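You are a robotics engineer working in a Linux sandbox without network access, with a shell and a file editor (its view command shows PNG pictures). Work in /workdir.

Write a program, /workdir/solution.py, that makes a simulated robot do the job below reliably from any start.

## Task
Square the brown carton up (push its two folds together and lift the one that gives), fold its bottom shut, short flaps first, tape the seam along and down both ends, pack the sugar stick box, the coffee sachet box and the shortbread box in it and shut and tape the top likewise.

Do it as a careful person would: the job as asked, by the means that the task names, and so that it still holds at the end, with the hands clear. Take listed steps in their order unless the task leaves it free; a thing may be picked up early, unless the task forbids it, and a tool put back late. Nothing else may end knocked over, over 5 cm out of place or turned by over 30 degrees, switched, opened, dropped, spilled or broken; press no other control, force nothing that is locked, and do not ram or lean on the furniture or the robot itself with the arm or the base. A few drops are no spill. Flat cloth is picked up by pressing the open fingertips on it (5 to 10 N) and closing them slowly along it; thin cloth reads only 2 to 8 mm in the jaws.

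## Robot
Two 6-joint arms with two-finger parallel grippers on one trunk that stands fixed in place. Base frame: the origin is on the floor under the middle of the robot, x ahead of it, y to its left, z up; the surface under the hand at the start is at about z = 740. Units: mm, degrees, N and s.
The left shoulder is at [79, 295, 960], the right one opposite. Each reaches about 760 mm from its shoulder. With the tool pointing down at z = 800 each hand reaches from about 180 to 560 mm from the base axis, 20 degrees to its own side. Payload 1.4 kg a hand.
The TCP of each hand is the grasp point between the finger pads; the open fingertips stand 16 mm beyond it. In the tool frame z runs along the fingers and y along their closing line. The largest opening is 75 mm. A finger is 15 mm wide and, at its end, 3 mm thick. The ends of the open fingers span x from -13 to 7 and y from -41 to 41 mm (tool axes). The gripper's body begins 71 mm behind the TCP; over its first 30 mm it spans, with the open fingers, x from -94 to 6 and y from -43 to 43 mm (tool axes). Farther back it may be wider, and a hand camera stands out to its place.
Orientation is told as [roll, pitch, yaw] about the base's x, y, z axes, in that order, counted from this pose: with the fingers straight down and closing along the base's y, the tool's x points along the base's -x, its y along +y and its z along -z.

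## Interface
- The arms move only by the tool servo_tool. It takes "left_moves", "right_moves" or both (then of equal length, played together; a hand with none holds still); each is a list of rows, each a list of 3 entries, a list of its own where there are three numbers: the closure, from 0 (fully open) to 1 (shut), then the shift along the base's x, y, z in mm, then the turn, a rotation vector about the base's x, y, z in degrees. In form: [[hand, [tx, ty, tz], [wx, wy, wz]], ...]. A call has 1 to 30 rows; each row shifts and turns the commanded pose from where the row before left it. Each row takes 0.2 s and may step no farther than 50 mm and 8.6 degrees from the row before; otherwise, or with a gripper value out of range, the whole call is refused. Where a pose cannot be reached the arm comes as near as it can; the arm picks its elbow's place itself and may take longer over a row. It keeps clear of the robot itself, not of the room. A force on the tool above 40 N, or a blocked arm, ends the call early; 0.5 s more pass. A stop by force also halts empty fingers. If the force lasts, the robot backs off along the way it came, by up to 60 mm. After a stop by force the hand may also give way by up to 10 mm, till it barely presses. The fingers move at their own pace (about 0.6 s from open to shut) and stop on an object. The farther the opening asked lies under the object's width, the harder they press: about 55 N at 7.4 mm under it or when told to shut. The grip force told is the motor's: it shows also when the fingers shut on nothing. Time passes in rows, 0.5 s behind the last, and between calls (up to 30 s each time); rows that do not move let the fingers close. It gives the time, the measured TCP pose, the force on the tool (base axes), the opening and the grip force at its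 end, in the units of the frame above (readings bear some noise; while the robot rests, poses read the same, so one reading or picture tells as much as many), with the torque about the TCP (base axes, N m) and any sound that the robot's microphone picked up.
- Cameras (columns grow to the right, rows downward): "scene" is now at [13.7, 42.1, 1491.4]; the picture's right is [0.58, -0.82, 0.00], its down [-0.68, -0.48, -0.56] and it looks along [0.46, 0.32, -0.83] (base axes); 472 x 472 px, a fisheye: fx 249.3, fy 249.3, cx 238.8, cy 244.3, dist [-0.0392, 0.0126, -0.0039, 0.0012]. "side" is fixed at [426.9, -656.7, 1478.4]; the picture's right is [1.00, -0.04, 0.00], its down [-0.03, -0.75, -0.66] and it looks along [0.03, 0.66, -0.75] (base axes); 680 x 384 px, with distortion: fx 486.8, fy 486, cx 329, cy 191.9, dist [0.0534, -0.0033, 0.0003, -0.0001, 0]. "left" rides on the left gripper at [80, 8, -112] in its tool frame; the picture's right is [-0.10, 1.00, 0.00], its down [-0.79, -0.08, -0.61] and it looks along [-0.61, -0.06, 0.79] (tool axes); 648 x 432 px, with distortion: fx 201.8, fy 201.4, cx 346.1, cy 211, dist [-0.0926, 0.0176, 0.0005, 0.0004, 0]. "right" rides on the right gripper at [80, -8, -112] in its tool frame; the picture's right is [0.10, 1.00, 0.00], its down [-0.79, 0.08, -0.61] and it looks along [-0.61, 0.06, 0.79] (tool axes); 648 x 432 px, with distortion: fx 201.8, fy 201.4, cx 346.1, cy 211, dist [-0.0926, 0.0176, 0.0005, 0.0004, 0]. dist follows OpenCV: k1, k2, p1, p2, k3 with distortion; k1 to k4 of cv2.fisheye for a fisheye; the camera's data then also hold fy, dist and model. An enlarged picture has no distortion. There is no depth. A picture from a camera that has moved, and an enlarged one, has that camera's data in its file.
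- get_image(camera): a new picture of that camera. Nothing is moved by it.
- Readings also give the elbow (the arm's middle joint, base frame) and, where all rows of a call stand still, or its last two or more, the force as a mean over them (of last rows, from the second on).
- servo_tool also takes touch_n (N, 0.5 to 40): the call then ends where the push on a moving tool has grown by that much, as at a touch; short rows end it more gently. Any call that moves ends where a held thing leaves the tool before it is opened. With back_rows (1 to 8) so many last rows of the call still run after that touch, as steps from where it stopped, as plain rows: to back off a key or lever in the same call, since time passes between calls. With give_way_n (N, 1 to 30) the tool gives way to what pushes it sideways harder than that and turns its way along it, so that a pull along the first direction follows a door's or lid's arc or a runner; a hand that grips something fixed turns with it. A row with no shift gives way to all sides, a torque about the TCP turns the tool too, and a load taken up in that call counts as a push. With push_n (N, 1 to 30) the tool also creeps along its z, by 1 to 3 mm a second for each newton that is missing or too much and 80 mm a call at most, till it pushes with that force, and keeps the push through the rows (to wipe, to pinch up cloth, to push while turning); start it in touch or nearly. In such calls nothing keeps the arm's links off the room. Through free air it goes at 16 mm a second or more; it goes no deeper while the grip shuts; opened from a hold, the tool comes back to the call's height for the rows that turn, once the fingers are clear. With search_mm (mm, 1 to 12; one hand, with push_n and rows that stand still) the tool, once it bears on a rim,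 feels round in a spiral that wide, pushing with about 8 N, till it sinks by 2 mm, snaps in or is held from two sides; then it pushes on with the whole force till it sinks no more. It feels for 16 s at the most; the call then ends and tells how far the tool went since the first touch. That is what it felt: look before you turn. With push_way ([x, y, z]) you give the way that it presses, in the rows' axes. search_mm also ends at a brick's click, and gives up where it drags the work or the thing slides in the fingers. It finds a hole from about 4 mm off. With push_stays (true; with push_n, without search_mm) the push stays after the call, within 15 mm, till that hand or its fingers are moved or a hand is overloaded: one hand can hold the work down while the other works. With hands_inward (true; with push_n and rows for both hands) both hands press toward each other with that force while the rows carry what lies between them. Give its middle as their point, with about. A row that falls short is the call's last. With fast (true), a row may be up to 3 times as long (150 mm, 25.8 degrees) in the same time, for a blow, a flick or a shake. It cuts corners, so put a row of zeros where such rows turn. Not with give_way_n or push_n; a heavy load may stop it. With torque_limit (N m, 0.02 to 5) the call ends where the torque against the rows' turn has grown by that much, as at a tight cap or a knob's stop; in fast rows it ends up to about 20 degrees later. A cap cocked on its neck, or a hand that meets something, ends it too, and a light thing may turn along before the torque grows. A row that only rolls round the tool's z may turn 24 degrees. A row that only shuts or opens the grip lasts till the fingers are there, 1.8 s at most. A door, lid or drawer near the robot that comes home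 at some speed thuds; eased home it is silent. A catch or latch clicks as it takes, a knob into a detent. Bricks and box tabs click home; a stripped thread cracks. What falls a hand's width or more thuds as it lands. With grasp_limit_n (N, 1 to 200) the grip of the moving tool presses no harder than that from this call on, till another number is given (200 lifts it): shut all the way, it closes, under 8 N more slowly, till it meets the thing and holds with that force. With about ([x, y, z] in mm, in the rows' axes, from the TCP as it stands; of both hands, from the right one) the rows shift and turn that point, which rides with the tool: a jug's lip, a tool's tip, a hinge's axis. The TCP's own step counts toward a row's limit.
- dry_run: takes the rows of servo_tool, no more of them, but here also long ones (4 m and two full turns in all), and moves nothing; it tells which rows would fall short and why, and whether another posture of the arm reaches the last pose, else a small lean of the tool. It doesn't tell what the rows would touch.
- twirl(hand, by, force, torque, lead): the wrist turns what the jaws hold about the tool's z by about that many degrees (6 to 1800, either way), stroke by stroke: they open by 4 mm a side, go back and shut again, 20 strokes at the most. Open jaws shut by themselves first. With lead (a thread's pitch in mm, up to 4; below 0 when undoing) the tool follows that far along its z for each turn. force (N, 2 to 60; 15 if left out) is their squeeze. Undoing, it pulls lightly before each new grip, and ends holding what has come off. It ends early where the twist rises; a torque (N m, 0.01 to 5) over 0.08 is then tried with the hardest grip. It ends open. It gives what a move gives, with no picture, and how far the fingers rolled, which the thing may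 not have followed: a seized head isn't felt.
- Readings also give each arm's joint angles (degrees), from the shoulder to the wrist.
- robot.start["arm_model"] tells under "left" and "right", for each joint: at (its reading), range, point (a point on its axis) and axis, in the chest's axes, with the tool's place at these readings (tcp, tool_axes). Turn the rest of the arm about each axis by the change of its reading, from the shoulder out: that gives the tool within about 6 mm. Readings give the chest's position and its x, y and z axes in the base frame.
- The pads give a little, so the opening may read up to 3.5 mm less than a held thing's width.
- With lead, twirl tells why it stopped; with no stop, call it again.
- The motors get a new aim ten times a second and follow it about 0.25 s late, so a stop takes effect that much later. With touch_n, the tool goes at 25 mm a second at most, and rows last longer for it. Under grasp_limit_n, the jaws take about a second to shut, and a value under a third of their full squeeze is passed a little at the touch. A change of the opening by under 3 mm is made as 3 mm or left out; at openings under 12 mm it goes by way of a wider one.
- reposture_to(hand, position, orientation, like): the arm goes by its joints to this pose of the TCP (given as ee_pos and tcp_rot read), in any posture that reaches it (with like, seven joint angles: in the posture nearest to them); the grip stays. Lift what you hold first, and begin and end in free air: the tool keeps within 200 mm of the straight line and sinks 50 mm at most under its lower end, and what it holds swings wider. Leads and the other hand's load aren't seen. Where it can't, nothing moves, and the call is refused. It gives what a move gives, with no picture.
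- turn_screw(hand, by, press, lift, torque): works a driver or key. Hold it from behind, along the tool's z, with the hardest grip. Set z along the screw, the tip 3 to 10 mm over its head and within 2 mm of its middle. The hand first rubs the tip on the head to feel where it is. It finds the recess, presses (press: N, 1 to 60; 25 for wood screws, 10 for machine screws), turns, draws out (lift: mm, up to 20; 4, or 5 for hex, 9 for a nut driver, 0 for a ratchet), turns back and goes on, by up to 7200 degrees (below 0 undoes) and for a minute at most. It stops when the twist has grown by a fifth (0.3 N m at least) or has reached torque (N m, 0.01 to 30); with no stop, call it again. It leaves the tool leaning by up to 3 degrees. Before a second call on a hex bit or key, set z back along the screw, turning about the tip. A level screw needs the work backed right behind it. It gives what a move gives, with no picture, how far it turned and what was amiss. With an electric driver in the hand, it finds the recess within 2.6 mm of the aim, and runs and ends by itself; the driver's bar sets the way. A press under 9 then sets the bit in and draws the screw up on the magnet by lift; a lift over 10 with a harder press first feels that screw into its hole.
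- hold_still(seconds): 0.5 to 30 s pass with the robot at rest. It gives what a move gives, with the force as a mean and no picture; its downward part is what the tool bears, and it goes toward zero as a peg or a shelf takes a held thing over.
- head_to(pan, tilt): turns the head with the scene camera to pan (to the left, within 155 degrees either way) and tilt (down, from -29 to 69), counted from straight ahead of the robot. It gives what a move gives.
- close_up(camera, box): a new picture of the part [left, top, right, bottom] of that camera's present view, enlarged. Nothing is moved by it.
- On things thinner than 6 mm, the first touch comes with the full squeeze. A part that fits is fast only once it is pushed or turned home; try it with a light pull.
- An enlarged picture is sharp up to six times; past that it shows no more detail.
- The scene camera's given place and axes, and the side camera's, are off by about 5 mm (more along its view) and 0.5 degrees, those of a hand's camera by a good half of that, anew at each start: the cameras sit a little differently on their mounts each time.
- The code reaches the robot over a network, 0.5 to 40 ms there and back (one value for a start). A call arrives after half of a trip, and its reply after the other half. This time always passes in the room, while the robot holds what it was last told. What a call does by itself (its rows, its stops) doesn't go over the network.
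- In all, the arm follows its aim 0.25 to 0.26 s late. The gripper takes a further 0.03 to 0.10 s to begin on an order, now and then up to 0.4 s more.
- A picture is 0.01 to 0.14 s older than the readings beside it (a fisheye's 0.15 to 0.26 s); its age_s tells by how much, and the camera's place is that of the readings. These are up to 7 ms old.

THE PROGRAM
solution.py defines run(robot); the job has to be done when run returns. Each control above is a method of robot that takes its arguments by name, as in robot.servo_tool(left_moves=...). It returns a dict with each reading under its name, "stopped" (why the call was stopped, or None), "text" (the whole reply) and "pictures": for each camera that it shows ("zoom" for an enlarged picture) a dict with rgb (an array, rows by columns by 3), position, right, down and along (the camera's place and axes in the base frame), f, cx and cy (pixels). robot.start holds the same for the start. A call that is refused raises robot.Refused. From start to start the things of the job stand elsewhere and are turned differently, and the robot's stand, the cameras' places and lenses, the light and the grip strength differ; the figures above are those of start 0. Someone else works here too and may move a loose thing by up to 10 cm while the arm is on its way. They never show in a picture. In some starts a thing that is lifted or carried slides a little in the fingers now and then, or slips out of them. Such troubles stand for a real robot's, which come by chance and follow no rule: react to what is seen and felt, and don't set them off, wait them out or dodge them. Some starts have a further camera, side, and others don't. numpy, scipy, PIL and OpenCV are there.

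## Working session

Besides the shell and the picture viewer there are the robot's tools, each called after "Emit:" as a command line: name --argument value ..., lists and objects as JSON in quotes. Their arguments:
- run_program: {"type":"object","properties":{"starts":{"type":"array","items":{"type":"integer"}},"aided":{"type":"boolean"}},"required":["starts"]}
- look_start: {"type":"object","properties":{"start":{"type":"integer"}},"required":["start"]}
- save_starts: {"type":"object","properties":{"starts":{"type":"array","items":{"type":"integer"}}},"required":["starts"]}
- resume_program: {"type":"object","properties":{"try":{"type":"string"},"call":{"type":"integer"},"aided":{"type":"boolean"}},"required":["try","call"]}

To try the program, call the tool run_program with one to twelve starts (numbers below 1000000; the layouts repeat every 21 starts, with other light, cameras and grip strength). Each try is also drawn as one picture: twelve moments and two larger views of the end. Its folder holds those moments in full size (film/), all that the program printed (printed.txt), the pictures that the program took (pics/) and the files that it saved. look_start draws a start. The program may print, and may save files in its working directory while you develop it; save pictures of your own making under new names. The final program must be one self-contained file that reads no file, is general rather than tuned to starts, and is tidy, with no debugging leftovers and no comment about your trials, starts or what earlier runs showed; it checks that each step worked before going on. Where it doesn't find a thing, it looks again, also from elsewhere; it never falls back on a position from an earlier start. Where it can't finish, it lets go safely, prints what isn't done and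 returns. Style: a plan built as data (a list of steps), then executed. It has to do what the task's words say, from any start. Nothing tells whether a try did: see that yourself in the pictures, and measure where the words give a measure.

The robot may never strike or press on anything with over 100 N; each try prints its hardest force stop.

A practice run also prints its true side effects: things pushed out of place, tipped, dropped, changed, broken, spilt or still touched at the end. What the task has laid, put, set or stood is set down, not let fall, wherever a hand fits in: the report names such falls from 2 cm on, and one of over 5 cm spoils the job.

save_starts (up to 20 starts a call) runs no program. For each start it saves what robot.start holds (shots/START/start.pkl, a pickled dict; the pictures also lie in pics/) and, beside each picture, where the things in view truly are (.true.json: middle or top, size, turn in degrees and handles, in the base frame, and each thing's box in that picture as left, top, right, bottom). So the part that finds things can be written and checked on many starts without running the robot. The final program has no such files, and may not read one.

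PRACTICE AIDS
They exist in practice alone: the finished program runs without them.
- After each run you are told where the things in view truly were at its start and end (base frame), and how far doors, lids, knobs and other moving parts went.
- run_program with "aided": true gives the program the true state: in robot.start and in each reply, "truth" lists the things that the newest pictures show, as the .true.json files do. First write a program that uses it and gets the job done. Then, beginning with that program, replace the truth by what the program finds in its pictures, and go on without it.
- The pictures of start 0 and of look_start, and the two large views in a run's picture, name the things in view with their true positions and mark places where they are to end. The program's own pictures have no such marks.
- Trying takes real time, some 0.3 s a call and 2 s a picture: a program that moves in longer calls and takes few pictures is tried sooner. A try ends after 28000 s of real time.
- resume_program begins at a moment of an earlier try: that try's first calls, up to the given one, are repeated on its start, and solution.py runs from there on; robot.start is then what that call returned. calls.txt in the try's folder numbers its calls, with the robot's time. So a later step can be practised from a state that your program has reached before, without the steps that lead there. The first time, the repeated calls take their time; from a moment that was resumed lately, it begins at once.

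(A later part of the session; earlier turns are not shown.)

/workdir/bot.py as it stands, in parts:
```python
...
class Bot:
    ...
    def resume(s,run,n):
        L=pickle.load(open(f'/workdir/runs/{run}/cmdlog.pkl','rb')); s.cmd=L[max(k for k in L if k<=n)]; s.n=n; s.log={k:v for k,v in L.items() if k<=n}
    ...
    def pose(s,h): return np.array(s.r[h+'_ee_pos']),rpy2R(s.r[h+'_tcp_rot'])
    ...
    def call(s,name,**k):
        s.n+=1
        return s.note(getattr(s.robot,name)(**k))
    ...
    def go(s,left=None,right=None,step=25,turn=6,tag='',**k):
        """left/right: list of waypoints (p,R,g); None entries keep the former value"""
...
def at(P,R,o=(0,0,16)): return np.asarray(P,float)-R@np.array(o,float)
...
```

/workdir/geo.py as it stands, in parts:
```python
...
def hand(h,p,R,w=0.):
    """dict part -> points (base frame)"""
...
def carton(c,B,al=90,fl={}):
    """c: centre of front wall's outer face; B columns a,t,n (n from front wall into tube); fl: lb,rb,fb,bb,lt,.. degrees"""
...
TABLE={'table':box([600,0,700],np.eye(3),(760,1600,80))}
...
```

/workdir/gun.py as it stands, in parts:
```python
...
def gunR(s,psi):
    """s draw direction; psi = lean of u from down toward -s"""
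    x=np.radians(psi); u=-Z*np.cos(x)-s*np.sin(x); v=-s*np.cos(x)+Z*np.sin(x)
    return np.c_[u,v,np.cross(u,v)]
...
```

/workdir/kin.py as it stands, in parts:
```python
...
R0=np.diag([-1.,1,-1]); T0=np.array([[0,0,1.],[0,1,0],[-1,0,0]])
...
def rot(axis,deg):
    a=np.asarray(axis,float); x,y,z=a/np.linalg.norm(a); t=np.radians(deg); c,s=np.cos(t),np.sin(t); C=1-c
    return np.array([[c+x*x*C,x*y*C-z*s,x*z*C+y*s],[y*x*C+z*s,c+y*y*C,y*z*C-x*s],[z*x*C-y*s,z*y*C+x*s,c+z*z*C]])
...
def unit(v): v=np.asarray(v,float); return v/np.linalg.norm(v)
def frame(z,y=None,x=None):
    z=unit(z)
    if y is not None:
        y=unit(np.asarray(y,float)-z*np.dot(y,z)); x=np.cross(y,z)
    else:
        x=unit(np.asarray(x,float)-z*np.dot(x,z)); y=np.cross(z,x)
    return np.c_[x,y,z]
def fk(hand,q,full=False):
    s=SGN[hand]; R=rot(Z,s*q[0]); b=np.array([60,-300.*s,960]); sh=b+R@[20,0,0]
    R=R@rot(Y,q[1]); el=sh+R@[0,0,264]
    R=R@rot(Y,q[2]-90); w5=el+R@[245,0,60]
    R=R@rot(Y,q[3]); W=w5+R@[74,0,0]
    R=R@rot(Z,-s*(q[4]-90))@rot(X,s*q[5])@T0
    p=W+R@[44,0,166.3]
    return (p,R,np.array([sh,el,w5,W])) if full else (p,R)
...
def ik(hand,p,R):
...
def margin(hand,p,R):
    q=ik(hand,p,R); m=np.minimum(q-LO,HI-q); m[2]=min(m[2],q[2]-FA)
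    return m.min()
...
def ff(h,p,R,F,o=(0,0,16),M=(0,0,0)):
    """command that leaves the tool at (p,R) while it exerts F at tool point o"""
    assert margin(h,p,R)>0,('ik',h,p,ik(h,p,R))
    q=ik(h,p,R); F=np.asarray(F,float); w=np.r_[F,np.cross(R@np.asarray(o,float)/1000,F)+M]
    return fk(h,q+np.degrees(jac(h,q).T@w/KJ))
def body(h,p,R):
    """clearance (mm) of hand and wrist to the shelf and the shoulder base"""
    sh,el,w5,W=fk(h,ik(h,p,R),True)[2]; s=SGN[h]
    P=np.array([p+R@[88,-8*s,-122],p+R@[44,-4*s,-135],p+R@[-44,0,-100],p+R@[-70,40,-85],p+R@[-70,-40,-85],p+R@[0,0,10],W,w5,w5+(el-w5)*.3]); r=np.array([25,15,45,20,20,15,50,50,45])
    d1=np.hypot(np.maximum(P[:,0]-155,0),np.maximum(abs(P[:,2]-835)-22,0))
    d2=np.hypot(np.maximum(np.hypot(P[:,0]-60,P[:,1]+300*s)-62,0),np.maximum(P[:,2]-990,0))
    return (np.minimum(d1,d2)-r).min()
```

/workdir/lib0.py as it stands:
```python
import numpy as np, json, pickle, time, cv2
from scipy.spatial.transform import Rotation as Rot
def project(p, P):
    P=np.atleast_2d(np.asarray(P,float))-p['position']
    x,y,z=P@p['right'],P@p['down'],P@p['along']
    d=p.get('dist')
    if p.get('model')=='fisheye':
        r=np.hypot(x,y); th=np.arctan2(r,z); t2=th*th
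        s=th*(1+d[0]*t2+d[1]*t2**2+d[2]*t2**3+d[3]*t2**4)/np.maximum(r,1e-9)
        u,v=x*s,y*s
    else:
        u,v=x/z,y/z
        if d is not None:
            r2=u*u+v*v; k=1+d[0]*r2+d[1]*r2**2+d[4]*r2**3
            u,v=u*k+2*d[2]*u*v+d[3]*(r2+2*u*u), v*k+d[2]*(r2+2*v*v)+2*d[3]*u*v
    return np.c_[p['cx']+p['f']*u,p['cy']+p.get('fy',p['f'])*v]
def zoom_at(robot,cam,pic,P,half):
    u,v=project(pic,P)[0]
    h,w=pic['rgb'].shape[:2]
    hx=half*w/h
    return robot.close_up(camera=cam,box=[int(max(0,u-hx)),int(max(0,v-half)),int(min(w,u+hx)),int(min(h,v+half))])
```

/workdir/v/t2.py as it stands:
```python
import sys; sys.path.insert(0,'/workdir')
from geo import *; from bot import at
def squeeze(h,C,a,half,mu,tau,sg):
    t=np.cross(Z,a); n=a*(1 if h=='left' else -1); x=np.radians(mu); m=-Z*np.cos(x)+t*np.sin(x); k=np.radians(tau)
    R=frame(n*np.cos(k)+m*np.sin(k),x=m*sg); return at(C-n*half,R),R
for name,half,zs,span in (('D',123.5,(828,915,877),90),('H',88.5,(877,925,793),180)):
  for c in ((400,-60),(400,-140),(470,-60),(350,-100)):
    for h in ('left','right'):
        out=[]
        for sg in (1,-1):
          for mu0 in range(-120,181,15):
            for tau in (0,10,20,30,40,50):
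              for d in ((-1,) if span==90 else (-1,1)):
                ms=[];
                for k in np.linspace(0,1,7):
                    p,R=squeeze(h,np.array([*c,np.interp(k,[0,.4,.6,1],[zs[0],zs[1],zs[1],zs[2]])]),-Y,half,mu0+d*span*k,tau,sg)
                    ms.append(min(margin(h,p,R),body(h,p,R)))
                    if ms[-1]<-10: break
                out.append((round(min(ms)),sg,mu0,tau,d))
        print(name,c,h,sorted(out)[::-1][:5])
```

```bash
cd /workdir; cat > v/t3.py <<'E'
import sys; sys.path.insert(0,'/workdir')
from geo import *; from gun import gunR,ROL
def path(c,s,top):
    c=np.array([*c,top]); 
    return [(c-s*134-Z*55,-5),(c-s*134,5),(c-s*100+Z*12,30),(c+Z*12,55),(c+s*110+Z*12,70),(c+s*134,70),(c+s*134-Z*55,65),(c+s*140-Z*60,25)]
def score(c,sg,top,beta,opp,gu=-42):
    s=np.array([np.cos(np.radians(sg)),np.sin(np.radians(sg)),0]); RG=rot(Y,-beta)@frame(-Z,x=X if opp else -X); GP=np.array([gu,-19,1.])
    m=[]
    for P,psi in path(c,s,top):
        G=gunR(s,psi); p=P+G@(GP-ROL); R=G@RG; m.append(min(margin('right',p,R),body('right',p,R)))
    return min(m),int(np.argmin(m))
for opp,sgs in ((0,range(120,271,15)),(1,range(45,166,15))):
  for beta in (25,40,55):
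    print('opp',opp,'beta',beta,list(sgs))
    for c in ((400,-60),(400,-160),(470,-60),(470,-160),(400,-260)):
        print('  ',c,' '.join('%4d/%-4d'%(score(c,sg,932,beta,opp)[0],score(c,sg,846,beta,opp)[0]) for sg in sgs))
E
python3 v/t3.py
```

```text
opp 0 beta 25 [120, 135, 150, 165, 180, 195, 210, 225, 240, 255, 270]
   (400, -60)  -60/-60   -52/-52   -42/-42   -30/-30   -35/-135 -100/-77  -154/-134 -191/-174 -214/-198 -224/-209 -223/-208
   (400, -160)  -58/-58   -47/-47   -35/-40   -44/-115  -54/-50  -106/-85  -143/-124 -165/-148 -176/-160 -176/-161 -166/-150
   (470, -60)  -55/-55   -45/-45   -36/-36   -23/-28   -97/-74  -168/-147 -221/-203 -256/-240 -276/-261 -282/-269 -277/-263
   (470, -160)  -50/-50   -40/-40   -28/-30   -49/-147 -119/-97  -173/-154 -210/-193 -232/-216 -241/-226 -238/-224 -225/-210
   (400, -260)  -50/-50   -36/-49   -44/-91   -45/-50   -87/-65  -121/-101 -142/-124 -152/-135 -152/-135 -141/-125 -139/-133
opp 0 beta 40 [120, 135, 150, 165, 180, 195, 210, 225, 240, 255, 270]
   (400, -60)  -56/-56   -59/-59   -50/-50   -32/-32   -59/-53  -114/-85  -158/-132 -191/-167 -212/-189 -221/-199 -218/-197
   (400, -160)  -49/-49   -58/-58   -52/-52   -56/-56   -68/-50  -111/-83  -144/-117 -165/-140 -174/-151 -174/-150 -163/-139
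   (470, -60)  -58/-58   -54/-54   -40/-40   -61/-30  -124/-96  -179/-153 -223/-199 -254/-232 -272/-251 -278/-257 -271/-251
   (470, -160)  -61/-61   -46/-46   -29/-29   -78/-65  -132/-104 -177/-151 -209/-185 -229/-207 -237/-216 -234/-213 -220/-198
   (400, -260)  -60/-60   -60/-60   -38/-38   -51/-50   -92/-63  -122/-95  -142/-116 -151/-126 -150/-125 -140/-114 -150/-142
opp 0 beta 55 [120, 135, 150, 165, 180, 195, 210, 225, 240, 255, 270]
   (400, -60)  -75/-59   -59/-59   -59/-59   -60/-60   -87/-51  -130/-97  -165/-134 -191/-161 -207/-178 -212/-184 -207/-179
   (400, -160)  -47/-47   -53/-53   -50/-50   -44/-30   -85/-50  -120/-86  -145/-113 -161/-130 -167/-137 -164/-134 -152/-120
   (470, -60)  -74/-56   -59/-59   -52/-52   -98/-63  -149/-117 -193/-162 -227/-199 -251/-224 -264/-238 -266/-240 -257/-231
   (470, -160)  -53/-53   -55/-55   -54/-52  -104/-69  -148/-116 -183/-153 -208/-179 -224/-195 -228/-200 -222/-194 -206/-177
   (400, -260)  -54/-54   -55/-55   -27/-25   -67/-50  -100/-65  -124/-91  -139/-107 -144/-113 -141/-109 -130/-96  -153/-142
opp 1 beta 25 [45, 60, 75, 90, 105, 120, 135, 150, 165]
   (400, -60) -368/-360 -334/-325 -284/-273 -209/-195  -89/-70    10/10     16/10     23/10     17/10  
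   (400, -160) -295/-286 -251/-241 -191/-178 -102/-83     7/7      10/10     15/10     18/10    -25/-46 
   (470, -60) -414/-407 -372/-363 -308/-296 -198/-181  -65/-48    16/16     25/20     23/14    -65/-30 
   (470, -160) -345/-336 -292/-281 -210/-194  -80/-61    12/12     18/18     26/20    -20/9     -85/-50 
   (400, -260) -228/-217 -171/-158  -92/-74     6/6       8/8      11/10     12/8     -25/-27   -68/-50 
opp 1 beta 40 [45, 60, 75, 90, 105, 120, 135, 150, 165]
   (400, -60) -396/-387 -366/-356 -322/-311 -263/-250 -188/-172  -91/-70    11/11     13/13    -49/17  
   (400, -160) -326/-316 -287/-276 -235/-222 -169/-154  -89/-70    -7/10     10/10      5/11    -57/-14 
   (470, -60) -444/-435 -407/-398 -354/-343 -284/-270 -189/-171  -64/-42    14/14    -56/-15  -109/-71 
   (470, -160) -378/-369 -332/-321 -270/-257 -190/-174  -85/-63    11/11    -14/15    -66/-25  -116/-78 
   (400, -260) -263/-252 -213/-200 -151/-135  -76/-57   -16/1      10/10     10/10    -41/-25   -81/-40 
opp 1 beta 55 [45, 60, 75, 90, 105, 120, 135, 150, 165]
   (400, -60) -416/-406 -391/-381 -352/-341 -299/-287 -233/-219 -154/-137  -61/-39   -46/14    -88/-45 
   (400, -160) -350/-339 -315/-304 -268/-256 -209/-195 -138/-121  -57/-37   -19/-2    -47/10    -84/-40 
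   (470, -60) -466/-457 -435/-425 -388/-377 -326/-314 -249/-234 -155/-137  -60/-16  -104/-62  -147/-108
   (470, -160) -404/-394 -363/-352 -308/-295 -238/-224 -155/-138  -57/-34   -62/-17  -105/-63  -143/-103
   (400, -260) -291/-279 -245/-233 -188/-174 -121/-104  -45/-33   -23/-7    -32/10    -66/-21   -95/-52 
```

```bash
cd /workdir; cat > v/t3.py <<'E'
import sys; sys.path.insert(0,'/workdir')
from geo import *; from gun import gunR,ROL
def path(c,s,top):
    c=np.array([*c,top]); 
    return [(c-s*134-Z*55,5),(c-s*134,15),(c-s*100+Z*12,30),(c+Z*12,45),(c+s*110+Z*12,48),(c+s*134,48),(c+s*134-Z*55,48),(c+s*140-Z*60,25)]
def score(c,sg,top,beta,opp,gu=-42,v=0):
    s=np.array([np.cos(np.radians(sg)),np.sin(np.radians(sg)),0]); RG=rot(Y,-beta)@frame(-Z,x=X if opp else -X); GP=np.array([gu,-19,1.])
    m=[]
    for P,psi in path(c,s,top):
        G=gunR(s,psi); p=P+G@(GP-ROL); R=G@RG; m.append(min(margin('right',p,R),body('right',p,R)))
        if v: print(p.round(),ik('right',p,R).round(),round(body('right',p,R)))
    return min(m),int(np.argmin(m))
if __name__=='__main__':
 for opp,sgs in ((0,range(135,226,15)),(1,range(75,181,15))):
  for beta in (10,25,40):
    print('opp',opp,'beta',beta,list(sgs))
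    for c in ((400,-60),(400,-160),(470,-60),(470,-160),(400,-260)):
        print('  ',c,' '.join('%4d/%-4d'%(score(c,sg,932,beta,opp)[0],score(c,sg,846,beta,opp)[0]) for sg in sgs))
 score((430,-100),180,932,40,0,v=1); score((430,-100),165,932,25,0,v=1)
E
python3 v/t3.py
```

```text
opp 0 beta 10 [135, 150, 165, 180, 195, 210, 225]
   (400, -60)  -48/-48   -42/-42   -32/-35   -20/-54   -57/-39  -130/-117 -166/-156
   (400, -160)  -40/-40   -34/-65   -25/-113  -20/-15   -81/-67  -116/-105 -138/-129
   (470, -60)  -47/-47   -41/-41   -31/-31   -17/-14  -131/-116 -198/-187 -231/-222
   (470, -160)  -42/-42   -32/-32   -18/-44   -78/-60  -149/-137 -185/-175 -206/-198
   (400, -260)  -34/-107  -26/-98   -32/-20   -61/-47   -93/-82  -115/-105 -126/-117
opp 0 beta 25 [135, 150, 165, 180, 195, 210, 225]
   (400, -60)  -52/-52   -42/-42   -30/-31    -8/-50   -56/-30  -115/-93  -157/-137
   (400, -160)  -47/-47   -35/-50   -11/-50    -9/-37   -68/-43  -109/-87  -135/-116
   (470, -60)  -45/-45   -36/-36   -23/-23   -52/-26  -124/-101 -182/-162 -222/-204
   (470, -160)  -40/-40   -28/-28    -6/-50   -75/-50  -134/-112 -176/-157 -202/-185
   (400, -260)  -36/-50   -15/-55   -33/-49   -49/-24   -87/-66  -112/-93  -126/-108
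opp 0 beta 40 [135, 150, 165, 180, 195, 210, 225]
   (400, -60)  -60/-60   -50/-50   -32/-32   -10/-21   -64/-32  -111/-82  -148/-121
   (400, -160)  -61/-61   -45/-45   -27/-43   -20/-50   -65/-33  -101/-72  -127/-99 
   (470, -60)  -54/-54   -40/-40   -23/-23   -73/-42  -128/-99  -175/-149 -211/-187
   (470, -160)  -46/-46   -29/-29   -27/-21   -82/-51  -129/-101 -166/-140 -192/-167
   (400, -260)  -57/-57   -46/-50   -42/-50   -47/-14   -81/-51  -105/-77  -119/-92 
opp 1 beta 10 [75, 90, 105, 120, 135, 150, 165, 180]
   (400, -60) -129/-102  -28/11     19/19     28/26     38/18     27/16     12/-17     8/-45 
   (400, -160)  -15/7      14/11     22/19     30/22     25/11     12/-28     5/-45   -55/-55 
   (470, -60) -123/-99   -43/-19    26/26     37/37     47/29     29/19     15/0     -36/-42 
   (470, -160)  -32/12     21/21     30/30     41/29     27/18     13/-14     8/-44   -91/-60 
   (400, -260)   12/8      19/16     27/18     23/8      11/-37     0/-50   -63/-51   -75/-60 
opp 1 beta 25 [75, 90, 105, 120, 135, 150, 165, 180]
   (400, -60) -220/-194 -139/-108  -45/10     22/22     29/29     39/30     25/11    -13/-7  
   (400, -160) -126/-94   -40/15     18/18     23/23     30/25     26/11     18/-7    -31/-32 
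   (470, -60) -235/-209 -140/-110  -45/6      28/28     38/38     42/31    -16/11    -76/-39 
   (470, -160) -139/-109  -45/11     24/24     32/32     42/31     25/10    -31/-8    -91/-55 
   (400, -260)  -29/14     17/17     21/21     26/22     26/10      0/-13   -62/-48   -64/-56 
opp 1 beta 40 [75, 90, 105, 120, 135, 150, 165, 180]
   (400, -60) -262/-236 -202/-172 -127/-93   -42/14     27/27     33/33     21/26    -43/8   
   (400, -160) -178/-147 -112/-77   -36/6      20/24     28/28     29/28      8/-3    -43/-15 
   (470, -60) -290/-264 -218/-188 -131/-97   -37/27     33/33      7/42    -57/-15  -102/-63 
   (470, -160) -207/-177 -128/-94   -40/19     29/29     35/35    -15/25    -59/-17  -102/-62 
   (400, -260)  -96/-60   -24/6      15/24     26/26     28/27     11/-25   -26/-24   -60/-36 
[ 579. -100. 1063.] [  5.  90. -25.   0.  41.  98.] 323
[ 547. -100. 1117.] [ 5. 90. -1.  0. 42. 98.] 342
[ 466. -100. 1119.] [ 7. 12. 86. 45. 44. 99.] 265
[ 323. -100. 1096.] [ 12. -26. 131.  22.  49. 101.] 160
[ 205. -100. 1090.] [ 26. -58. 144.  33.  61. 110.] 91
[ 181. -100. 1078.] [ 34. -66. 148.  35.  68. 114.] 70
[ 181. -100. 1023.] [ 34. -71. 161.  28.  68. 114.] 34
[ 241. -100. 1052.] [ 16. -38. 140.  39.  49. 110.] 97
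[ 574. -139. 1063.] [ -0.  36.  71.  40.  30. 121.] 292
[ 543. -130. 1117.] [  1.  25.  78.  36.  33. 120.] 279
[ 464. -109. 1119.] [  5.   4. 108.  14.  39. 118.] 212
[ 326.  -72. 1096.] [ 19. -28. 143.  -3.  54. 119.] 125
[ 212.  -42. 1090.] [ 49. -53. 154.   5.  84. 127.] 90
[ 189.  -35. 1078.] [ 59. -56. 157.   5.  93. 130.] 75
[ 189.  -35. 1023.] [ 59. -54. 169.  -9.  93. 130.] 24
[ 247.  -51. 1052.] [ 34. -42. 156.   1.  63. 140.] 75
```

```bash
cd /workdir
cat > srch.py <<'E'
from geo import *
from bot import at,rv
def ori(hd,tl,ro): return rot(Z,hd)@rot(Y,-tl)@R0@rot(Z,ro)
_H={}
def cloud(h,w):
    if (h,w) not in _H:
        P=hand(h,np.array([5000.,0,0]),np.eye(3),w); P={k:v-[5000,0,0] for k,v in P.items()}
        tip=np.r_[P['f+tip'],P['f-tip']]; rest=np.concatenate([v for k,v in P.items() if 'tip' not in k])
        _H[h,w]=tip,rest,np.clip((16-rest[:,2])/90,.15,1)
    return _H[h,w]
def sd(P,world):
    out=np.full(len(P),1e3)
    for c,R,h in world.values():
        d=abs((P-c)@R)-h; out=np.minimum(out,np.linalg.norm(np.maximum(d,0),axis=1)+np.minimum(d.max(1),0))
    return out
def armpts(h,p,R):
    sh,el,w5,W=fk(h,ik(h,p,R),True)[2]
    return np.array([p+R@[-44,0,-115],p+R@[0,0,-30],p+R@[88,0,-122],W,w5,*[w5+(el-w5)*k for k in (.25,.5,.75,1)],(sh+el)/2]),np.array([55,30,22,45,45,40,40,40,45,45])
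def rate(h,p,R,w,world,other=None,cap=25):
    m=margin(h,p,R)
    if m<0: return m-30
    m=min(m,body(h,p,R))
    if m<0: return m-20
    tip,rest,k=cloud(h,w); world={**TABLE,**world}
    m=min(m,(sd(p+rest@R.T,world)/k).min()); A,r=armpts(h,p,R); m=min(m,(sd(A[3:],world)-r[3:]).min())
    if other is not None:
        B,r2=armpts('left' if h=='right' else 'right',*other); m=min(m,(np.linalg.norm(A[:,None]-B,axis=2)-r[:,None]-r2).min())
    return min(m,cap)
def touch(h,Q,n,R,w=0):
    """tip centre over Q, backed off along -n till the tip only touches"""
    tip=cloud(h,w)[0]; p=at(Q,R,(0,0,13)); return p-n*((p+tip[tip[:,2]>9]@R.T-Q)@n).max()
def best(h,items,hds,tls,ros,w=0,other=None,pen=.12):
    """items: list of (Q,n,world) -> smooth orientation path"""
    G=[(a,b,c) for a in hds for b in tls for c in ros]; Rs=np.array([ori(*g) for g in G])
    D=np.degrees(np.arccos(np.clip((np.einsum('aij,bij->ab',Rs,Rs)-1)/2,-1,1)))
    S=np.array([[rate(h,touch(h,Q,n,R,w),R,w,W,other) for R in Rs] for Q,n,W in items]); C=np.exp(-np.clip(S,-40,40)/6)*30
    acc=C[0]; bk=[]
    for c in C[1:]:
        M=acc[:,None]+(D*pen)**2; bk.append(M.argmin(0)); acc=M.min(0)+c
    i=[acc.argmin()]
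    for b in bk[::-1]: i.append(b[i[-1]])
    i=i[::-1]; return [(G[j],round(S[k,j])) for k,j in enumerate(i)]
E
cat > v/t4.py <<'E'
import sys; sys.path.insert(0,'/workdir')
from srch import *
for cx,cy,yw in ((460,-90,-85),(460,-90,-70)):
  c=np.array([cx,cy,740.]); y=np.radians(yw); a=np.array([np.cos(y),np.sin(y),0]); t=np.cross(Z,a); B=np.c_[a,t,Z]
  RR=rot(a,33)@rot(t,-45)@frame(-Z,y=-a); other=(at(c+a*123.5+Z*175,RR,(0,6,-2)),RR)
  for h,side,sg,oth in (('left','lb',1,other),('left','rb',-1,other),('right','rb',-1,None)):
    for z in (55,85):
        items=[]
        for f in (-10,20,50,80,110,135,150):
            x=np.radians(f); n=sg*a*np.cos(x)+t*np.sin(x); Q=c-sg*a*121.75-t*47+Z*z+70*(-t*np.cos(x)+sg*a*np.sin(x))-n*1.75
            items.append((Q,n,carton(c,B,90,{side:f,**({'lb':90} if side=='rb' else {})})))
        print(cx,cy,yw,h,side,z,best(h,items,range(-75,76,15),(40,50,60,70,80),(-100,-60,0,60,100),other=oth),flush=True)
E
time python3 v/t4.py
```

```text
460 -90 -85 left lb 55 [((-15, 40, 100), 9), ((-15, 40, 100), 17), ((0, 50, 100), 25), ((0, 60, 100), 24), ((0, 70, 100), 25), ((0, 70, 100), 25), ((0, 70, 100), 17)]
460 -90 -85 left lb 85 [((-30, 50, 100), 17), ((-15, 50, 100), 16), ((0, 60, 100), 15), ((0, 70, 100), 18), ((0, 80, 100), 15), ((0, 80, 100), 25), ((0, 80, 100), 25)]
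460 -90 -85 left rb 55 [((-45, 70, 60), 9), ((-30, 60, 60), 1), ((-30, 60, 60), 15), ((-30, 70, 60), 13), ((-30, 80, 60), 17), ((-15, 80, 60), 16), ((-45, 80, 60), 4)]
460 -90 -85 left rb 85 [((-45, 70, 60), 9), ((-30, 70, 60), 5), ((-30, 70, 60), 19), ((-15, 70, 100), 11), ((-15, 80, 100), 21), ((-15, 80, 100), 25), ((-30, 80, 100), -1)]
460 -90 -85 right rb 55 [((15, 40, -100), 3), ((15, 40, -100), 8), ((0, 50, -100), 19), ((0, 60, -100), 25), ((0, 60, -100), 15), ((0, 70, -100), 12), ((0, 70, -100), 7)]
460 -90 -85 right rb 85 [((15, 40, -100), 3), ((0, 50, -100), 5), ((0, 60, -100), 15), ((0, 70, -100), 15), ((0, 70, -100), 9), ((15, 70, -100), 6), ((15, 70, -100), 1)]
460 -90 -70 left lb 55 [((0, 40, 100), 9), ((0, 40, 100), 17), ((0, 50, 100), 16), ((0, 60, 100), 18), ((0, 70, 100), 25), ((0, 70, 100), 15), ((15, 80, 100), 9)]
460 -90 -70 left lb 85 [((0, 50, 100), 8), ((0, 50, 100), 16), ((15, 60, 100), 16), ((15, 70, 100), 19), ((15, 80, 100), 11), ((15, 80, 100), 13), ((15, 80, 100), 4)]
460 -90 -70 left rb 55 [((-30, 70, 60), 9), ((-15, 70, 60), 5), ((0, 70, 60), 25), ((0, 80, 60), 20), ((0, 80, 60), 16), ((0, 80, 60), 16), ((-15, 80, 60), -3)]
460 -90 -70 left rb 85 [((-15, 80, 60), 7), ((0, 80, 60), 12), ((0, 80, 60), 17), ((0, 80, 100), 16), ((0, 80, 100), 23), ((0, 80, 100), 21), ((-15, 80, 100), -1)]
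460 -90 -70 right rb 55 [((45, 60, 100), 22), ((45, 60, 100), 25), ((45, 60, 100), 23), ((30, 60, 100), 17), ((15, 60, 100), 16), ((0, 60, 100), 2), ((-15, 70, 100), 0)]
460 -90 -70 right rb 85 [((45, 70, -60), 11), ((45, 60, -60), 9), ((0, 60, -100), 14), ((0, 70, -100), 12), ((15, 70, -100), 4), ((30, 70, -100), 5), ((30, 70, -100), 1)]
real	0m13.257s
user	0m13.277s
sys	0m0.076s
```

```bash
cd /workdir; cat > v/t5.py <<'E'
import sys; sys.path.insert(0,'/workdir')
from srch import *
def sq(h,C,a,half,mu,tau,sg):
    t=np.cross(Z,a); n=a*(1 if h=='left' else -1); x=np.radians(mu); m=-Z*np.cos(x)+t*np.sin(x); k=np.radians(tau)
    R=frame(n*np.cos(k)+m*np.sin(k),x=m*sg); return at(C-n*half,R),R
def A(y): return np.array([np.cos(np.radians(y)),np.sin(np.radians(y)),0])
if __name__=='__main__':
 taus=np.arange(0,61,10)
 for c0,y0,c1,y1 in (((460,-90),-85,(430,-110),-85),((460,-90),-85,(430,-110),-65),((460,-90),-70,(430,-110),-55),((460,-90),-85,(400,-110),-50)):
  for h in ('left','right'):
    out=[]
    for sg in (1,-1):
      for mu0 in range(15,106,15):
        S=[]
        for k in np.linspace(0,1,5):
            C=np.r_[np.array(c0)*(1-k)+np.array(c1)*k,np.interp(k,[0,.25,.5,.75,1],[828.5,890,915,912,877])]; a=A(y0+(y1-y0)*k); Rr=rot(a,-90*k); t=np.cross(Z,a); B=Rr@np.c_[a,t,Z]
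            W=carton(C-B[:,2]*88.5,B,90,{'lb':90,'rb':90})
            S.append([rate(h,*sq(h,C,a,123.5,mu0-90*k,tau,sg),75,W) for tau in taus])
        S=np.array(S); out.append((round(S.max(1).min()),sg,mu0,taus[S.argmax(1)].tolist(),S.max(1).round().tolist(),'const',round(S.min(0).max()),taus[S.min(0).argmax()]))
    print(c0,y0,c1,y1,h,*sorted(out)[::-1][:2],sep='  ')
E
python3 -c "
from kin import *
a=-Y;print(rot(a,-90)@X)"; time python3 v/t5.py
```

```text
[ 6.123234e-17  0.000000e+00 -1.000000e+00]
(460, -90)  -85  (430, -110)  -85  left  (15, 1, 45, [20, 10, 20, 20, 30], [22.0, 25.0, 25.0, 21.0, 15.0], 'const', 15, np.int64(30))  (10, 1, 60, [30, 10, 20, 20, 20], [10.0, 25.0, 25.0, 25.0, 19.0], 'const', 10, np.int64(30))
(460, -90)  -85  (430, -110)  -85  right  (5, -1, 75, [40, 50, 40, 50, 60], [20.0, 25.0, 25.0, 25.0, 5.0], 'const', 5, np.int64(60))  (-5, 1, 75, [30, 40, 40, 40, 50], [12.0, -3.0, -3.0, -3.0, -5.0], 'const', -33, np.int64(40))
(460, -90)  -85  (430, -110)  -65  left  (25, 1, 30, [20, 10, 10, 10, 20], [25.0, 25.0, 25.0, 25.0, 25.0], 'const', 25, np.int64(20))  (22, 1, 45, [20, 10, 10, 10, 20], [22.0, 25.0, 25.0, 25.0, 25.0], 'const', 22, np.int64(20))
(460, -90)  -85  (430, -110)  -65  right  (-32, -1, 90, [20, 50, 40, 60, 60], [-31.0, 25.0, 25.0, 22.0, -32.0], 'const', -47, np.int64(50))  (-45, 1, 90, [20, 40, 60, 60, 60], [-45.0, -1.0, -3.0, -3.0, -3.0], 'const', -59, np.int64(40))
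(460, -90)  -70  (430, -110)  -55  left  (18, 1, 30, [20, 20, 10, 20, 20], [20.0, 25.0, 25.0, 25.0, 18.0], 'const', 18, np.int64(20))  (15, 1, 45, [30, 20, 10, 20, 20], [15.0, 25.0, 25.0, 25.0, 25.0], 'const', 15, np.int64(30))
(460, -90)  -70  (430, -110)  -55  right  (-42, 1, 90, [40, 60, 60, 60, 60], [-42.0, -3.0, -34.0, -37.0, -40.0], 'const', -50, np.int64(50))  (-49, 1, 105, [10, 50, 60, 60, 60], [-49.0, -5.0, -30.0, -40.0, -40.0], 'const', -79, np.int64(60))
(460, -90)  -85  (400, -110)  -50  left  (20, 1, 45, [20, 10, 10, 20, 20], [22.0, 25.0, 25.0, 25.0, 20.0], 'const', 20, np.int64(20))  (15, 1, 30, [20, 10, 10, 20, 30], [25.0, 25.0, 25.0, 25.0, 15.0], 'const', 15, np.int64(30))
(460, -90)  -85  (400, -110)  -50  right  (-45, 1, 90, [20, 40, 60, 60, 60], [-45.0, -1.0, -3.0, -37.0, -39.0], 'const', -59, np.int64(40))  (-50, -1, 105, [10, 50, 50, 60, 60], [-50.0, 20.0, 23.0, 22.0, 5.0], 'const', -69, np.int64(40))
real	0m2.374s
user	0m2.525s
sys	0m0.049s
```

```bash
cd /workdir; cat > v/t6.py <<'E'
import sys; sys.path.insert(0,'/workdir'); sys.path.insert(0,'/workdir/v')
from t5 import *
taus=np.arange(-60,61,10)
for c0,y0 in (((430,-60),-90),((430,-120),-90),((430,-120),-70),((470,-150),-70),((470,-150),-50),((400,-150),-60)):
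    h='left'; out=[]; ks=np.linspace(0,1,9); a=A(y0); t=np.cross(Z,a)
    for d in (1,-1):
     for mu0 in range(-180,180,15):
        S=[]
        for k in ks:
            C=np.r_[c0,np.interp(k,[0,.25,.5,.75,1],[877,920,920,900,794])]; B=rot(a,-90+d*180*k)@np.c_[a,t,Z]
            W=carton(C-B[:,2]*88.5,B,90,{'lb':90,'rb':90,'fb':90,'bb':90})
            S.append([rate(h,*sq(h,C,a,123.5,mu0+d*180*k,tau,1),75,W) for tau in taus])
            if max(S[-1])<-5: break
        else:
            S=np.array(S); v=S[0]; bk=[]
            for s in S[1:]:
                M=np.where(abs(taus[:,None]-taus)<=20,v[:,None],-99); bk.append(M.argmax(0)); v=np.minimum(M.max(0),s)
            i=[v.argmax()]
            for b in bk[::-1]: i.append(b[i[-1]])
            out.append((round(v.max()),d,mu0,taus[i[::-1]].tolist()))
    print(c0,y0,*sorted(out)[::-1][:3],sep='  ',flush=True)
E
time python3 v/t6.py
```

```text
(430, -60)  -90  (6, 1, -135, [-30, -30, -10, 0, 0, 0, 0, 10, 20])  (6, 1, -180, [-40, -40, -50, -30, -10, 0, 0, 10, 30])  (6, -1, 45, [20, 20, 20, 20, 20, 0, -10, -30, -50])
(430, -120)  -90  (9, 1, -135, [-40, -30, -10, 0, 0, 0, 0, 10, 20])  (8, -1, 45, [20, 20, 20, 20, 0, 0, -10, -30, -50])  (5, 1, -150, [-40, -50, -30, -10, 0, 0, 0, 10, 20])
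(430, -120)  -70  (-36, 1, -120, [-20, 0, 0, 0, 0, 0, 0, 10, 30])  (-45, -1, 105, [-10, 10, 0, 0, 0, 0, 0, 0, 10])
(470, -150)  -70  (3, 1, -120, [-20, 0, 0, 0, 0, 0, 0, 10, 30])  (-31, 1, -105, [-20, 0, 0, 0, 0, 0, 0, 20, 40])  (-35, -1, 105, [-10, 10, 0, 0, 0, 0, 0, 0, 10])
(470, -150)  -50  (-37, 1, -105, [-20, 0, 0, 0, 0, 0, 10, 30, 50])  (-39, -1, 105, [-20, 0, 0, 0, 0, 0, 0, 10, 20])
(400, -150)  -60  (-49, -1, 105, [-20, 0, 0, 0, 0, 0, 0, 10, 20])
real	0m7.860s
user	0m8.026s
sys	0m0.028s
```

```bash
cd /workdir
cat > lab.py <<'E'
import warnings; warnings.simplefilter('ignore')
from bot import *
from srch import ori,touch,rate,best
from geo import carton,check
def A(y): return np.array([np.cos(np.radians(y)),np.sin(np.radians(y)),0])
def yaw(a): return np.degrees(np.arctan2(a[1],a[0]))
def cs(d): return np.cos(np.radians(d)),np.sin(np.radians(d))
def lerp(x,xs,ys): return [np.interp(x,xs,y) for y in np.array(ys,float).T]
class Lab(Bot):
    def show(s,*a): pass
    def pose3(s):
        g=lambda k:np.array(s.T[k]['centre']); a=unit(g('right wall')-g('left wall')); n=g('back wall')-g('brown carton'); n=unit(n-a*(n@a))
        return (g('right wall')+g('left wall')+g('back wall')+g('brown carton'))/4,np.c_[a,np.cross(n,a),n]
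    def st(s,tag):
        C,B=s.pose3(); fl=' '.join(''.join(w[0] for w in k.split()[:-1])+('W' if 'wall' in k else '')+'='+str(round(t['now']))+('' if t['n']==s.n else '?') for k,t in sorted(s.T.items()) if 'now' in t and abs(t['now'])>1.5 and k not in ('back wall','right wall'))
        print(s.n,tag,C.round(),'yaw %.0f'%yaw(B[:,0]),'az %.0f tz %.0f'%(np.degrees(np.arcsin(B[2,0])),np.degrees(np.arcsin(B[2,1]))),fl,*[f'e{h[0]}{(s.pose(h)[0]-s.cmd[h][0]).round()}' for h in H])
def sq(h,C,a,half,mu,tau,sg=1):
    t=np.cross(Z,a); n=a*(1 if h=='left' else -1); x=np.radians(mu); m=-Z*np.cos(x)+t*np.sin(x); k=np.radians(tau)
    R=frame(n*np.cos(k)+m*np.sin(k),x=m*sg); return at(C-n*half,R),R
E
cat > solution.py <<'E'
import sys; sys.path.insert(0,'/workdir')
from lab import *
def run(robot):
    b=Lab(robot); b.resume('033_start1',20)
    def L(sg,f,F,O,z):
        C,B=b.pose3(); a=A(yaw(B[:,0])); t=np.cross(Z,a); c,s=cs(f); n=sg*a*c+t*s
        Q=C*[1,1,0]+Z*(740+z)-sg*a*121.75-t*47+70*(-t*c+sg*a*s)-n*1.75; R=ori(*lerp(f,[-10,20,50,80,110,135,150],O))
        return ff('left',touch('left',Q,n,R),R,n*F)
    OL=[(-15,40,100),(-15,42,100),(-5,50,100),(0,60,100),(0,70,100),(0,70,100),(0,72,100)]
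    OR=[(-45,70,60),(-35,70,60),(-30,70,65),(-20,72,80),(-15,80,100),(-15,80,100),(-25,80,100)]
    b.call('hold_still',seconds=.5); b.st('start')
    b.go(left=L(1,-12,0,OL,60))
    b.go(left=[L(1,f,min(4,f/4),OL,60) for f in range(0,91,10)],step=12); b.st('lb 90')
    b.go(left=[L(1,f,4,OL,60) for f in range(100,156,10)]+[L(1,155,4,OL,60)],step=12); b.st('lb 155')
    b.call('hold_still',seconds=15); b.st('held')
    b.go(left=[L(1,f,0,OL,60) for f in (140,120,100,80,60)],step=15); b.st('back')
    C,B=b.pose3(); a,t,_=B.T; p,R=L(-1,-15,0,OR,80); p0=b.cmd['left'][0]
    b.go(left=[(p0-t*45+Z*30,ori(-30,70,70)),(p-t*50-a*40+Z*10,R),(p-t*40,R),(p,R)],step=25); b.st('at rb')
    b.go(left=[L(-1,f,min(4,f/4),OR,80) for f in range(0,91,10)],step=12); b.st('rb 90')
    b.go(left=[L(-1,f,4,OR,80) for f in range(100,146,10)],step=12); b.st('rb 140')
    b.call('hold_still',seconds=15); b.st('held')
    b.go(left=[L(-1,f,0,OR,80) for f in (130,110,95)],step=15); b.st('back')
    p,R=b.pose('right')
    b.go(right=ff('right',p+a*8,R,-Z*8,(0,6,-2)),step=10); b.st('sheared')
    b.go(left=[L(-1,f,0,OR,80) for f in (80,60)],step=15)
    b.go(right=[(p+a*10,R),(p+a*40+Z*40,)],step=8); b.st('right off')
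E
```

```text
(no output)
```

Emit:
resume_program --try "033_start1" --call 20 --aided true

```text
start 1: the program ran to its end; ended at 93 s after 14 calls; force stops 0; side effects: none; picture: runs/036_start1/film.png
truly, at the start (base frame, mm): brown carton middle [471.0, -60.0, 742.0], turned -88.0 degrees; sugar stick box middle [330.0, 179.0, 758.0], turned 31.0 degrees; brown carton inside top [427.0, -62.0, 828.0], turned -88.0 degrees; coffee sachet box middle [462.0, 197.0, 760.0], turned -97.0 degrees; shortbread box middle [582.0, 190.0, 757.0], turned 12.0 degrees; brown carton left bottom flap middle [380.0, -29.0, 749.0], turned to 0.0 degrees (shut 90.0, open 0.0); brown carton front bottom flap middle [377.0, -64.0, 742.0], turned to 0.0 degrees (shut 90.0, open 0.0); brown carton back bottom flap middle [384.0, -234.0, 752.0], turned to 0.0 degrees (shut 90.0, open 0.0); brown carton left wall middle [470.0, -25.0, 749.0], turned to 2.0 degrees (shut 90.0, open 0.0); brown carton right bottom flap middle [390.0, -269.0, 745.0], turned to -0.0 degrees (shut 90.0, open 0.0); brown carton back wall middle [478.0, -230.0, 752.0], turned to 178.0 degrees (shut 90.0, open 0.0); brown carton left top flap middle [559.0, -21.0, 749.0], turned to 0.0 degrees (shut 90.0, open 0.0); brown carton right wall middle [480.0, -265.0, 745.0], turned to 2.0 degrees (shut 90.0, open 0.0); brown carton front top flap middle [565.0, -56.0, 742.0], turned to 0.0 degrees (shut 90.0, open 0.0); brown carton back top flap middle [572.0, -226.0, 752.0], turned to 0.0 degrees (shut 90.0, open 0.0); brown carton right top flap middle [570.0, -261.0, 745.0], turned to -0.0 degrees (shut 90.0, open 0.0)
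truly, at the end (base frame, mm): brown carton middle [590.0, 52.0, 742.0], turned -96.0 degrees; sugar stick box middle [330.0, 179.0, 758.0], turned 31.0 degrees; coffee sachet box middle [465.0, 241.0, 760.0], turned -93.0 degrees; shortbread box middle [584.0, 206.0, 757.0], turned 1.0 degrees; brown carton right bottom flap middle [493.0, -48.0, 830.0], turned to 22.6 degrees (shut 90.0, open 0.0); brown carton front bottom flap middle [497.0, 62.0, 742.0], turned to -0.7 degrees (shut 90.0, open 0.0); brown carton back bottom flap middle [497.0, 52.0, 915.0], turned to 0.7 degrees (shut 90.0, open 0.0); brown carton right wall middle [577.0, -74.0, 829.0], turned to 86.4 degrees (shut 90.0, open 0.0); brown carton left bottom flap middle [525.0, 144.0, 827.0], turned to 48.5 degrees (shut 90.0, open 0.0); brown carton back wall middle [590.0, 42.0, 915.0], turned to 93.6 degrees (shut 90.0, open 0.0); brown carton right top flap middle [667.0, -84.0, 828.0], turned to -0.0 degrees (shut 90.0, open 0.0); brown carton left wall middle [603.0, 168.0, 829.0], turned to 86.4 degrees (shut 90.0, open 0.0); brown carton front top flap middle [684.0, 42.0, 742.0], turned to 0.3 degrees (shut 90.0, open 0.0); brown carton back top flap middle [683.0, 32.0, 915.0], turned to 0.0 degrees (shut 90.0, open 0.0); brown carton left top flap middle [692.0, 158.0, 828.0], turned to 1.4 degrees (shut 90.0, open 0.0); red tape gun middle [602.0, -469.0, 769.0], turned 18.0 degrees
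truly, parts that move: brown carton left bottom flap turns from 90 (shut) to 0 (open) degrees: 0 at the start, 0 to 84.8 on the way, 48.5 at the end; brown carton front bottom flap turns from 90 (shut) to 0 (open) degrees: 0 at the start, -0.7 to 0.3 on the way, -0.7 at the end; brown carton back bottom flap turns from 90 (shut) to 0 (open) degrees: 0 at the start, -2 to 1.4 on the way, 0.7 at the end; brown carton left wall turns from 90 (shut) to 0 (open) degrees: 2 at the start, 2 to 94.5 on the way, 86.4 at the end; brown carton right bottom flap turns from 90 (shut) to 0 (open) degrees: -0 at the start, -0 to 26.3 on the way, 22.6 at the end; brown carton back wall turns from 90 (shut) to 0 (open) degrees: 178 at the start, 85.5 to 178 on the way, 93.6 at the end; brown carton left top flap turns from 90 (shut) to 0 (open) degrees: 0 at the start, 0 to 1.9 on the way, 1.4 at the end; brown carton right wall turns from 90 (shut) to 0 (open) degrees: 2 at the start, 2 to 94.5 on the way, 86.4 at the end
21 start [474. -63. 829.] yaw -85 az 0 tz -0 lW=91 el[3. 1. 1.] er[ 29. -20.  73.]
23 lb 90 [478. -64. 829.] yaw -87 az 0 tz -0 lb=82 lW=92 el[-6.  1. -5.] er[ 29. -20.  73.]
!!  None ['left hand out of reach, approached as far as the arm can: row 2 (row 2: the arm would meet the other arm; short by 7.0 mm and 1.0 degrees)']
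24 lb 155 [484. -64. 829.] yaw -90 az 0 tz -0 lb=85 lW=92 el[0. 0. 0.] er[ 29. -20.  73.]
25 held [485. -64. 829.] yaw -90 az 0 tz -0 lb=85 lW=92 el[1. 1. 0.] er[ 29. -20.  73.]
!!  None ['left hand out of reach, approached as far as the arm can: row 1 (row 1: the arm would meet the other arm; short by 13.0 mm and 1.0 degrees)']
26 back [485. -64. 829.] yaw -90 az 0 tz -0 lb=85 lW=92 el[0. 0. 0.] er[ 29. -20.  73.]
27 at rb [485. -64. 829.] yaw -90 az 0 tz -0 lb=49 lW=92 el[-1. -2.  5.] er[ 29. -19.  73.]
28 rb 90 [542. -31. 829.] yaw -111 az 0 tz 0 lb=49 lt=2 lW=92 rb=26 el[-0. -8.  4.] er[23. -4. 49.]
!!  None ['left hand out of reach, approached as far as the arm can: row 4 (row 4: the arm would meet the other arm; short by 11.0 mm and 1.0 degrees)']
29 rb 140 [543. -29. 829.] yaw -111 az 0 tz 0 lb=49 lt=2 lW=93 rb=26 el[0. 0. 0.] er[25. -0. 47.]
30 held [544. -27. 829.] yaw -111 az 0 tz 0 lb=48 lt=2 lW=94 rb=26 el[ 1.  1. -1.] er[26.  2. 46.]
!!  None ['left hand out of reach, approached as far as the arm can: row 1 (row 1: the arm would meet the other arm; short by 14.0 mm and 3.0 degrees)']
31 back [544. -27. 829.] yaw -111 az 0 tz 0 lb=48 lt=2 lW=94 rb=26 el[0. 0. 0.] er[26.  2. 46.]
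32 sheared [544. -26. 828.] yaw -111 az 0 tz -0 bb=-2 lb=48 lt=2 lW=94 rb=26 el[0. 0. 0.] er[14.  4. 27.]
34 right off [590.  47. 829.] yaw -96 az 0 tz -0 lb=48 lW=86 rb=23 el[17. 30. -8.] er[ 1.  1. -4.]
```

```bash
cd /workdir
cat > solution.py <<'E'
import sys; sys.path.insert(0,'/workdir')
from lab import *
def run(robot):
    b=Lab(robot); b.resume('032_start1',18)
    b.go(left=[(b.cmd['left'][0]+[0,40,80],),([300,350,950],R0)],step=40); b.st('left away')
    C,B=b.pose3(); a=A(yaw(B[:,0])); t=np.cross(Z,a); hinge=C*[1,1,0]+a*120+Z*743.5; o=np.array([0,6,-2.])
    def P(al,down,side):
        c,s=cs(al); R=rot(a,33)@rot(t,-45+max(0,al-90)*.25)@frame(-Z,y=-a)
        return ff('right',at(hinge+170*(a*c+Z*s)+a*3.5*s+Z*2,R,o),R,-a*side*s-Z*down,o)
    lo=90
    for goal in (120,135,150):
        b.go(right=[P(x,8,2.5) for x in np.linspace(lo,goal,10)],step=10); b.st(f'goal {goal}')
        b.call('hold_still',seconds=20); b.st('  held')
        b.go(right=[P(x,np.interp(x,[95,goal],[3,4]),1) for x in np.linspace(goal,95,10)],step=10); b.st('  back')
        if goal==150: break
        b.go(right=[P(x,0,0) for x in np.linspace(95,60,8)],step=10); b.st('  let go')
        b.go(right=[P(x,np.interp(x,[60,90],[2,8]),2) for x in np.linspace(60,90,8)],step=10); b.st('  again')
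        C,B=b.pose3(); hinge=np.array(b.T['brown carton']['centre'])*[1,1,0]+a*120+Z*743.5
    p=b.cmd['right'][0]; b.go(right=(p+a*40+Z*50,),step=10); b.st('off')
    b.call('hold_still',seconds=20); b.st('  free')
E
```

```text
(no output)
```

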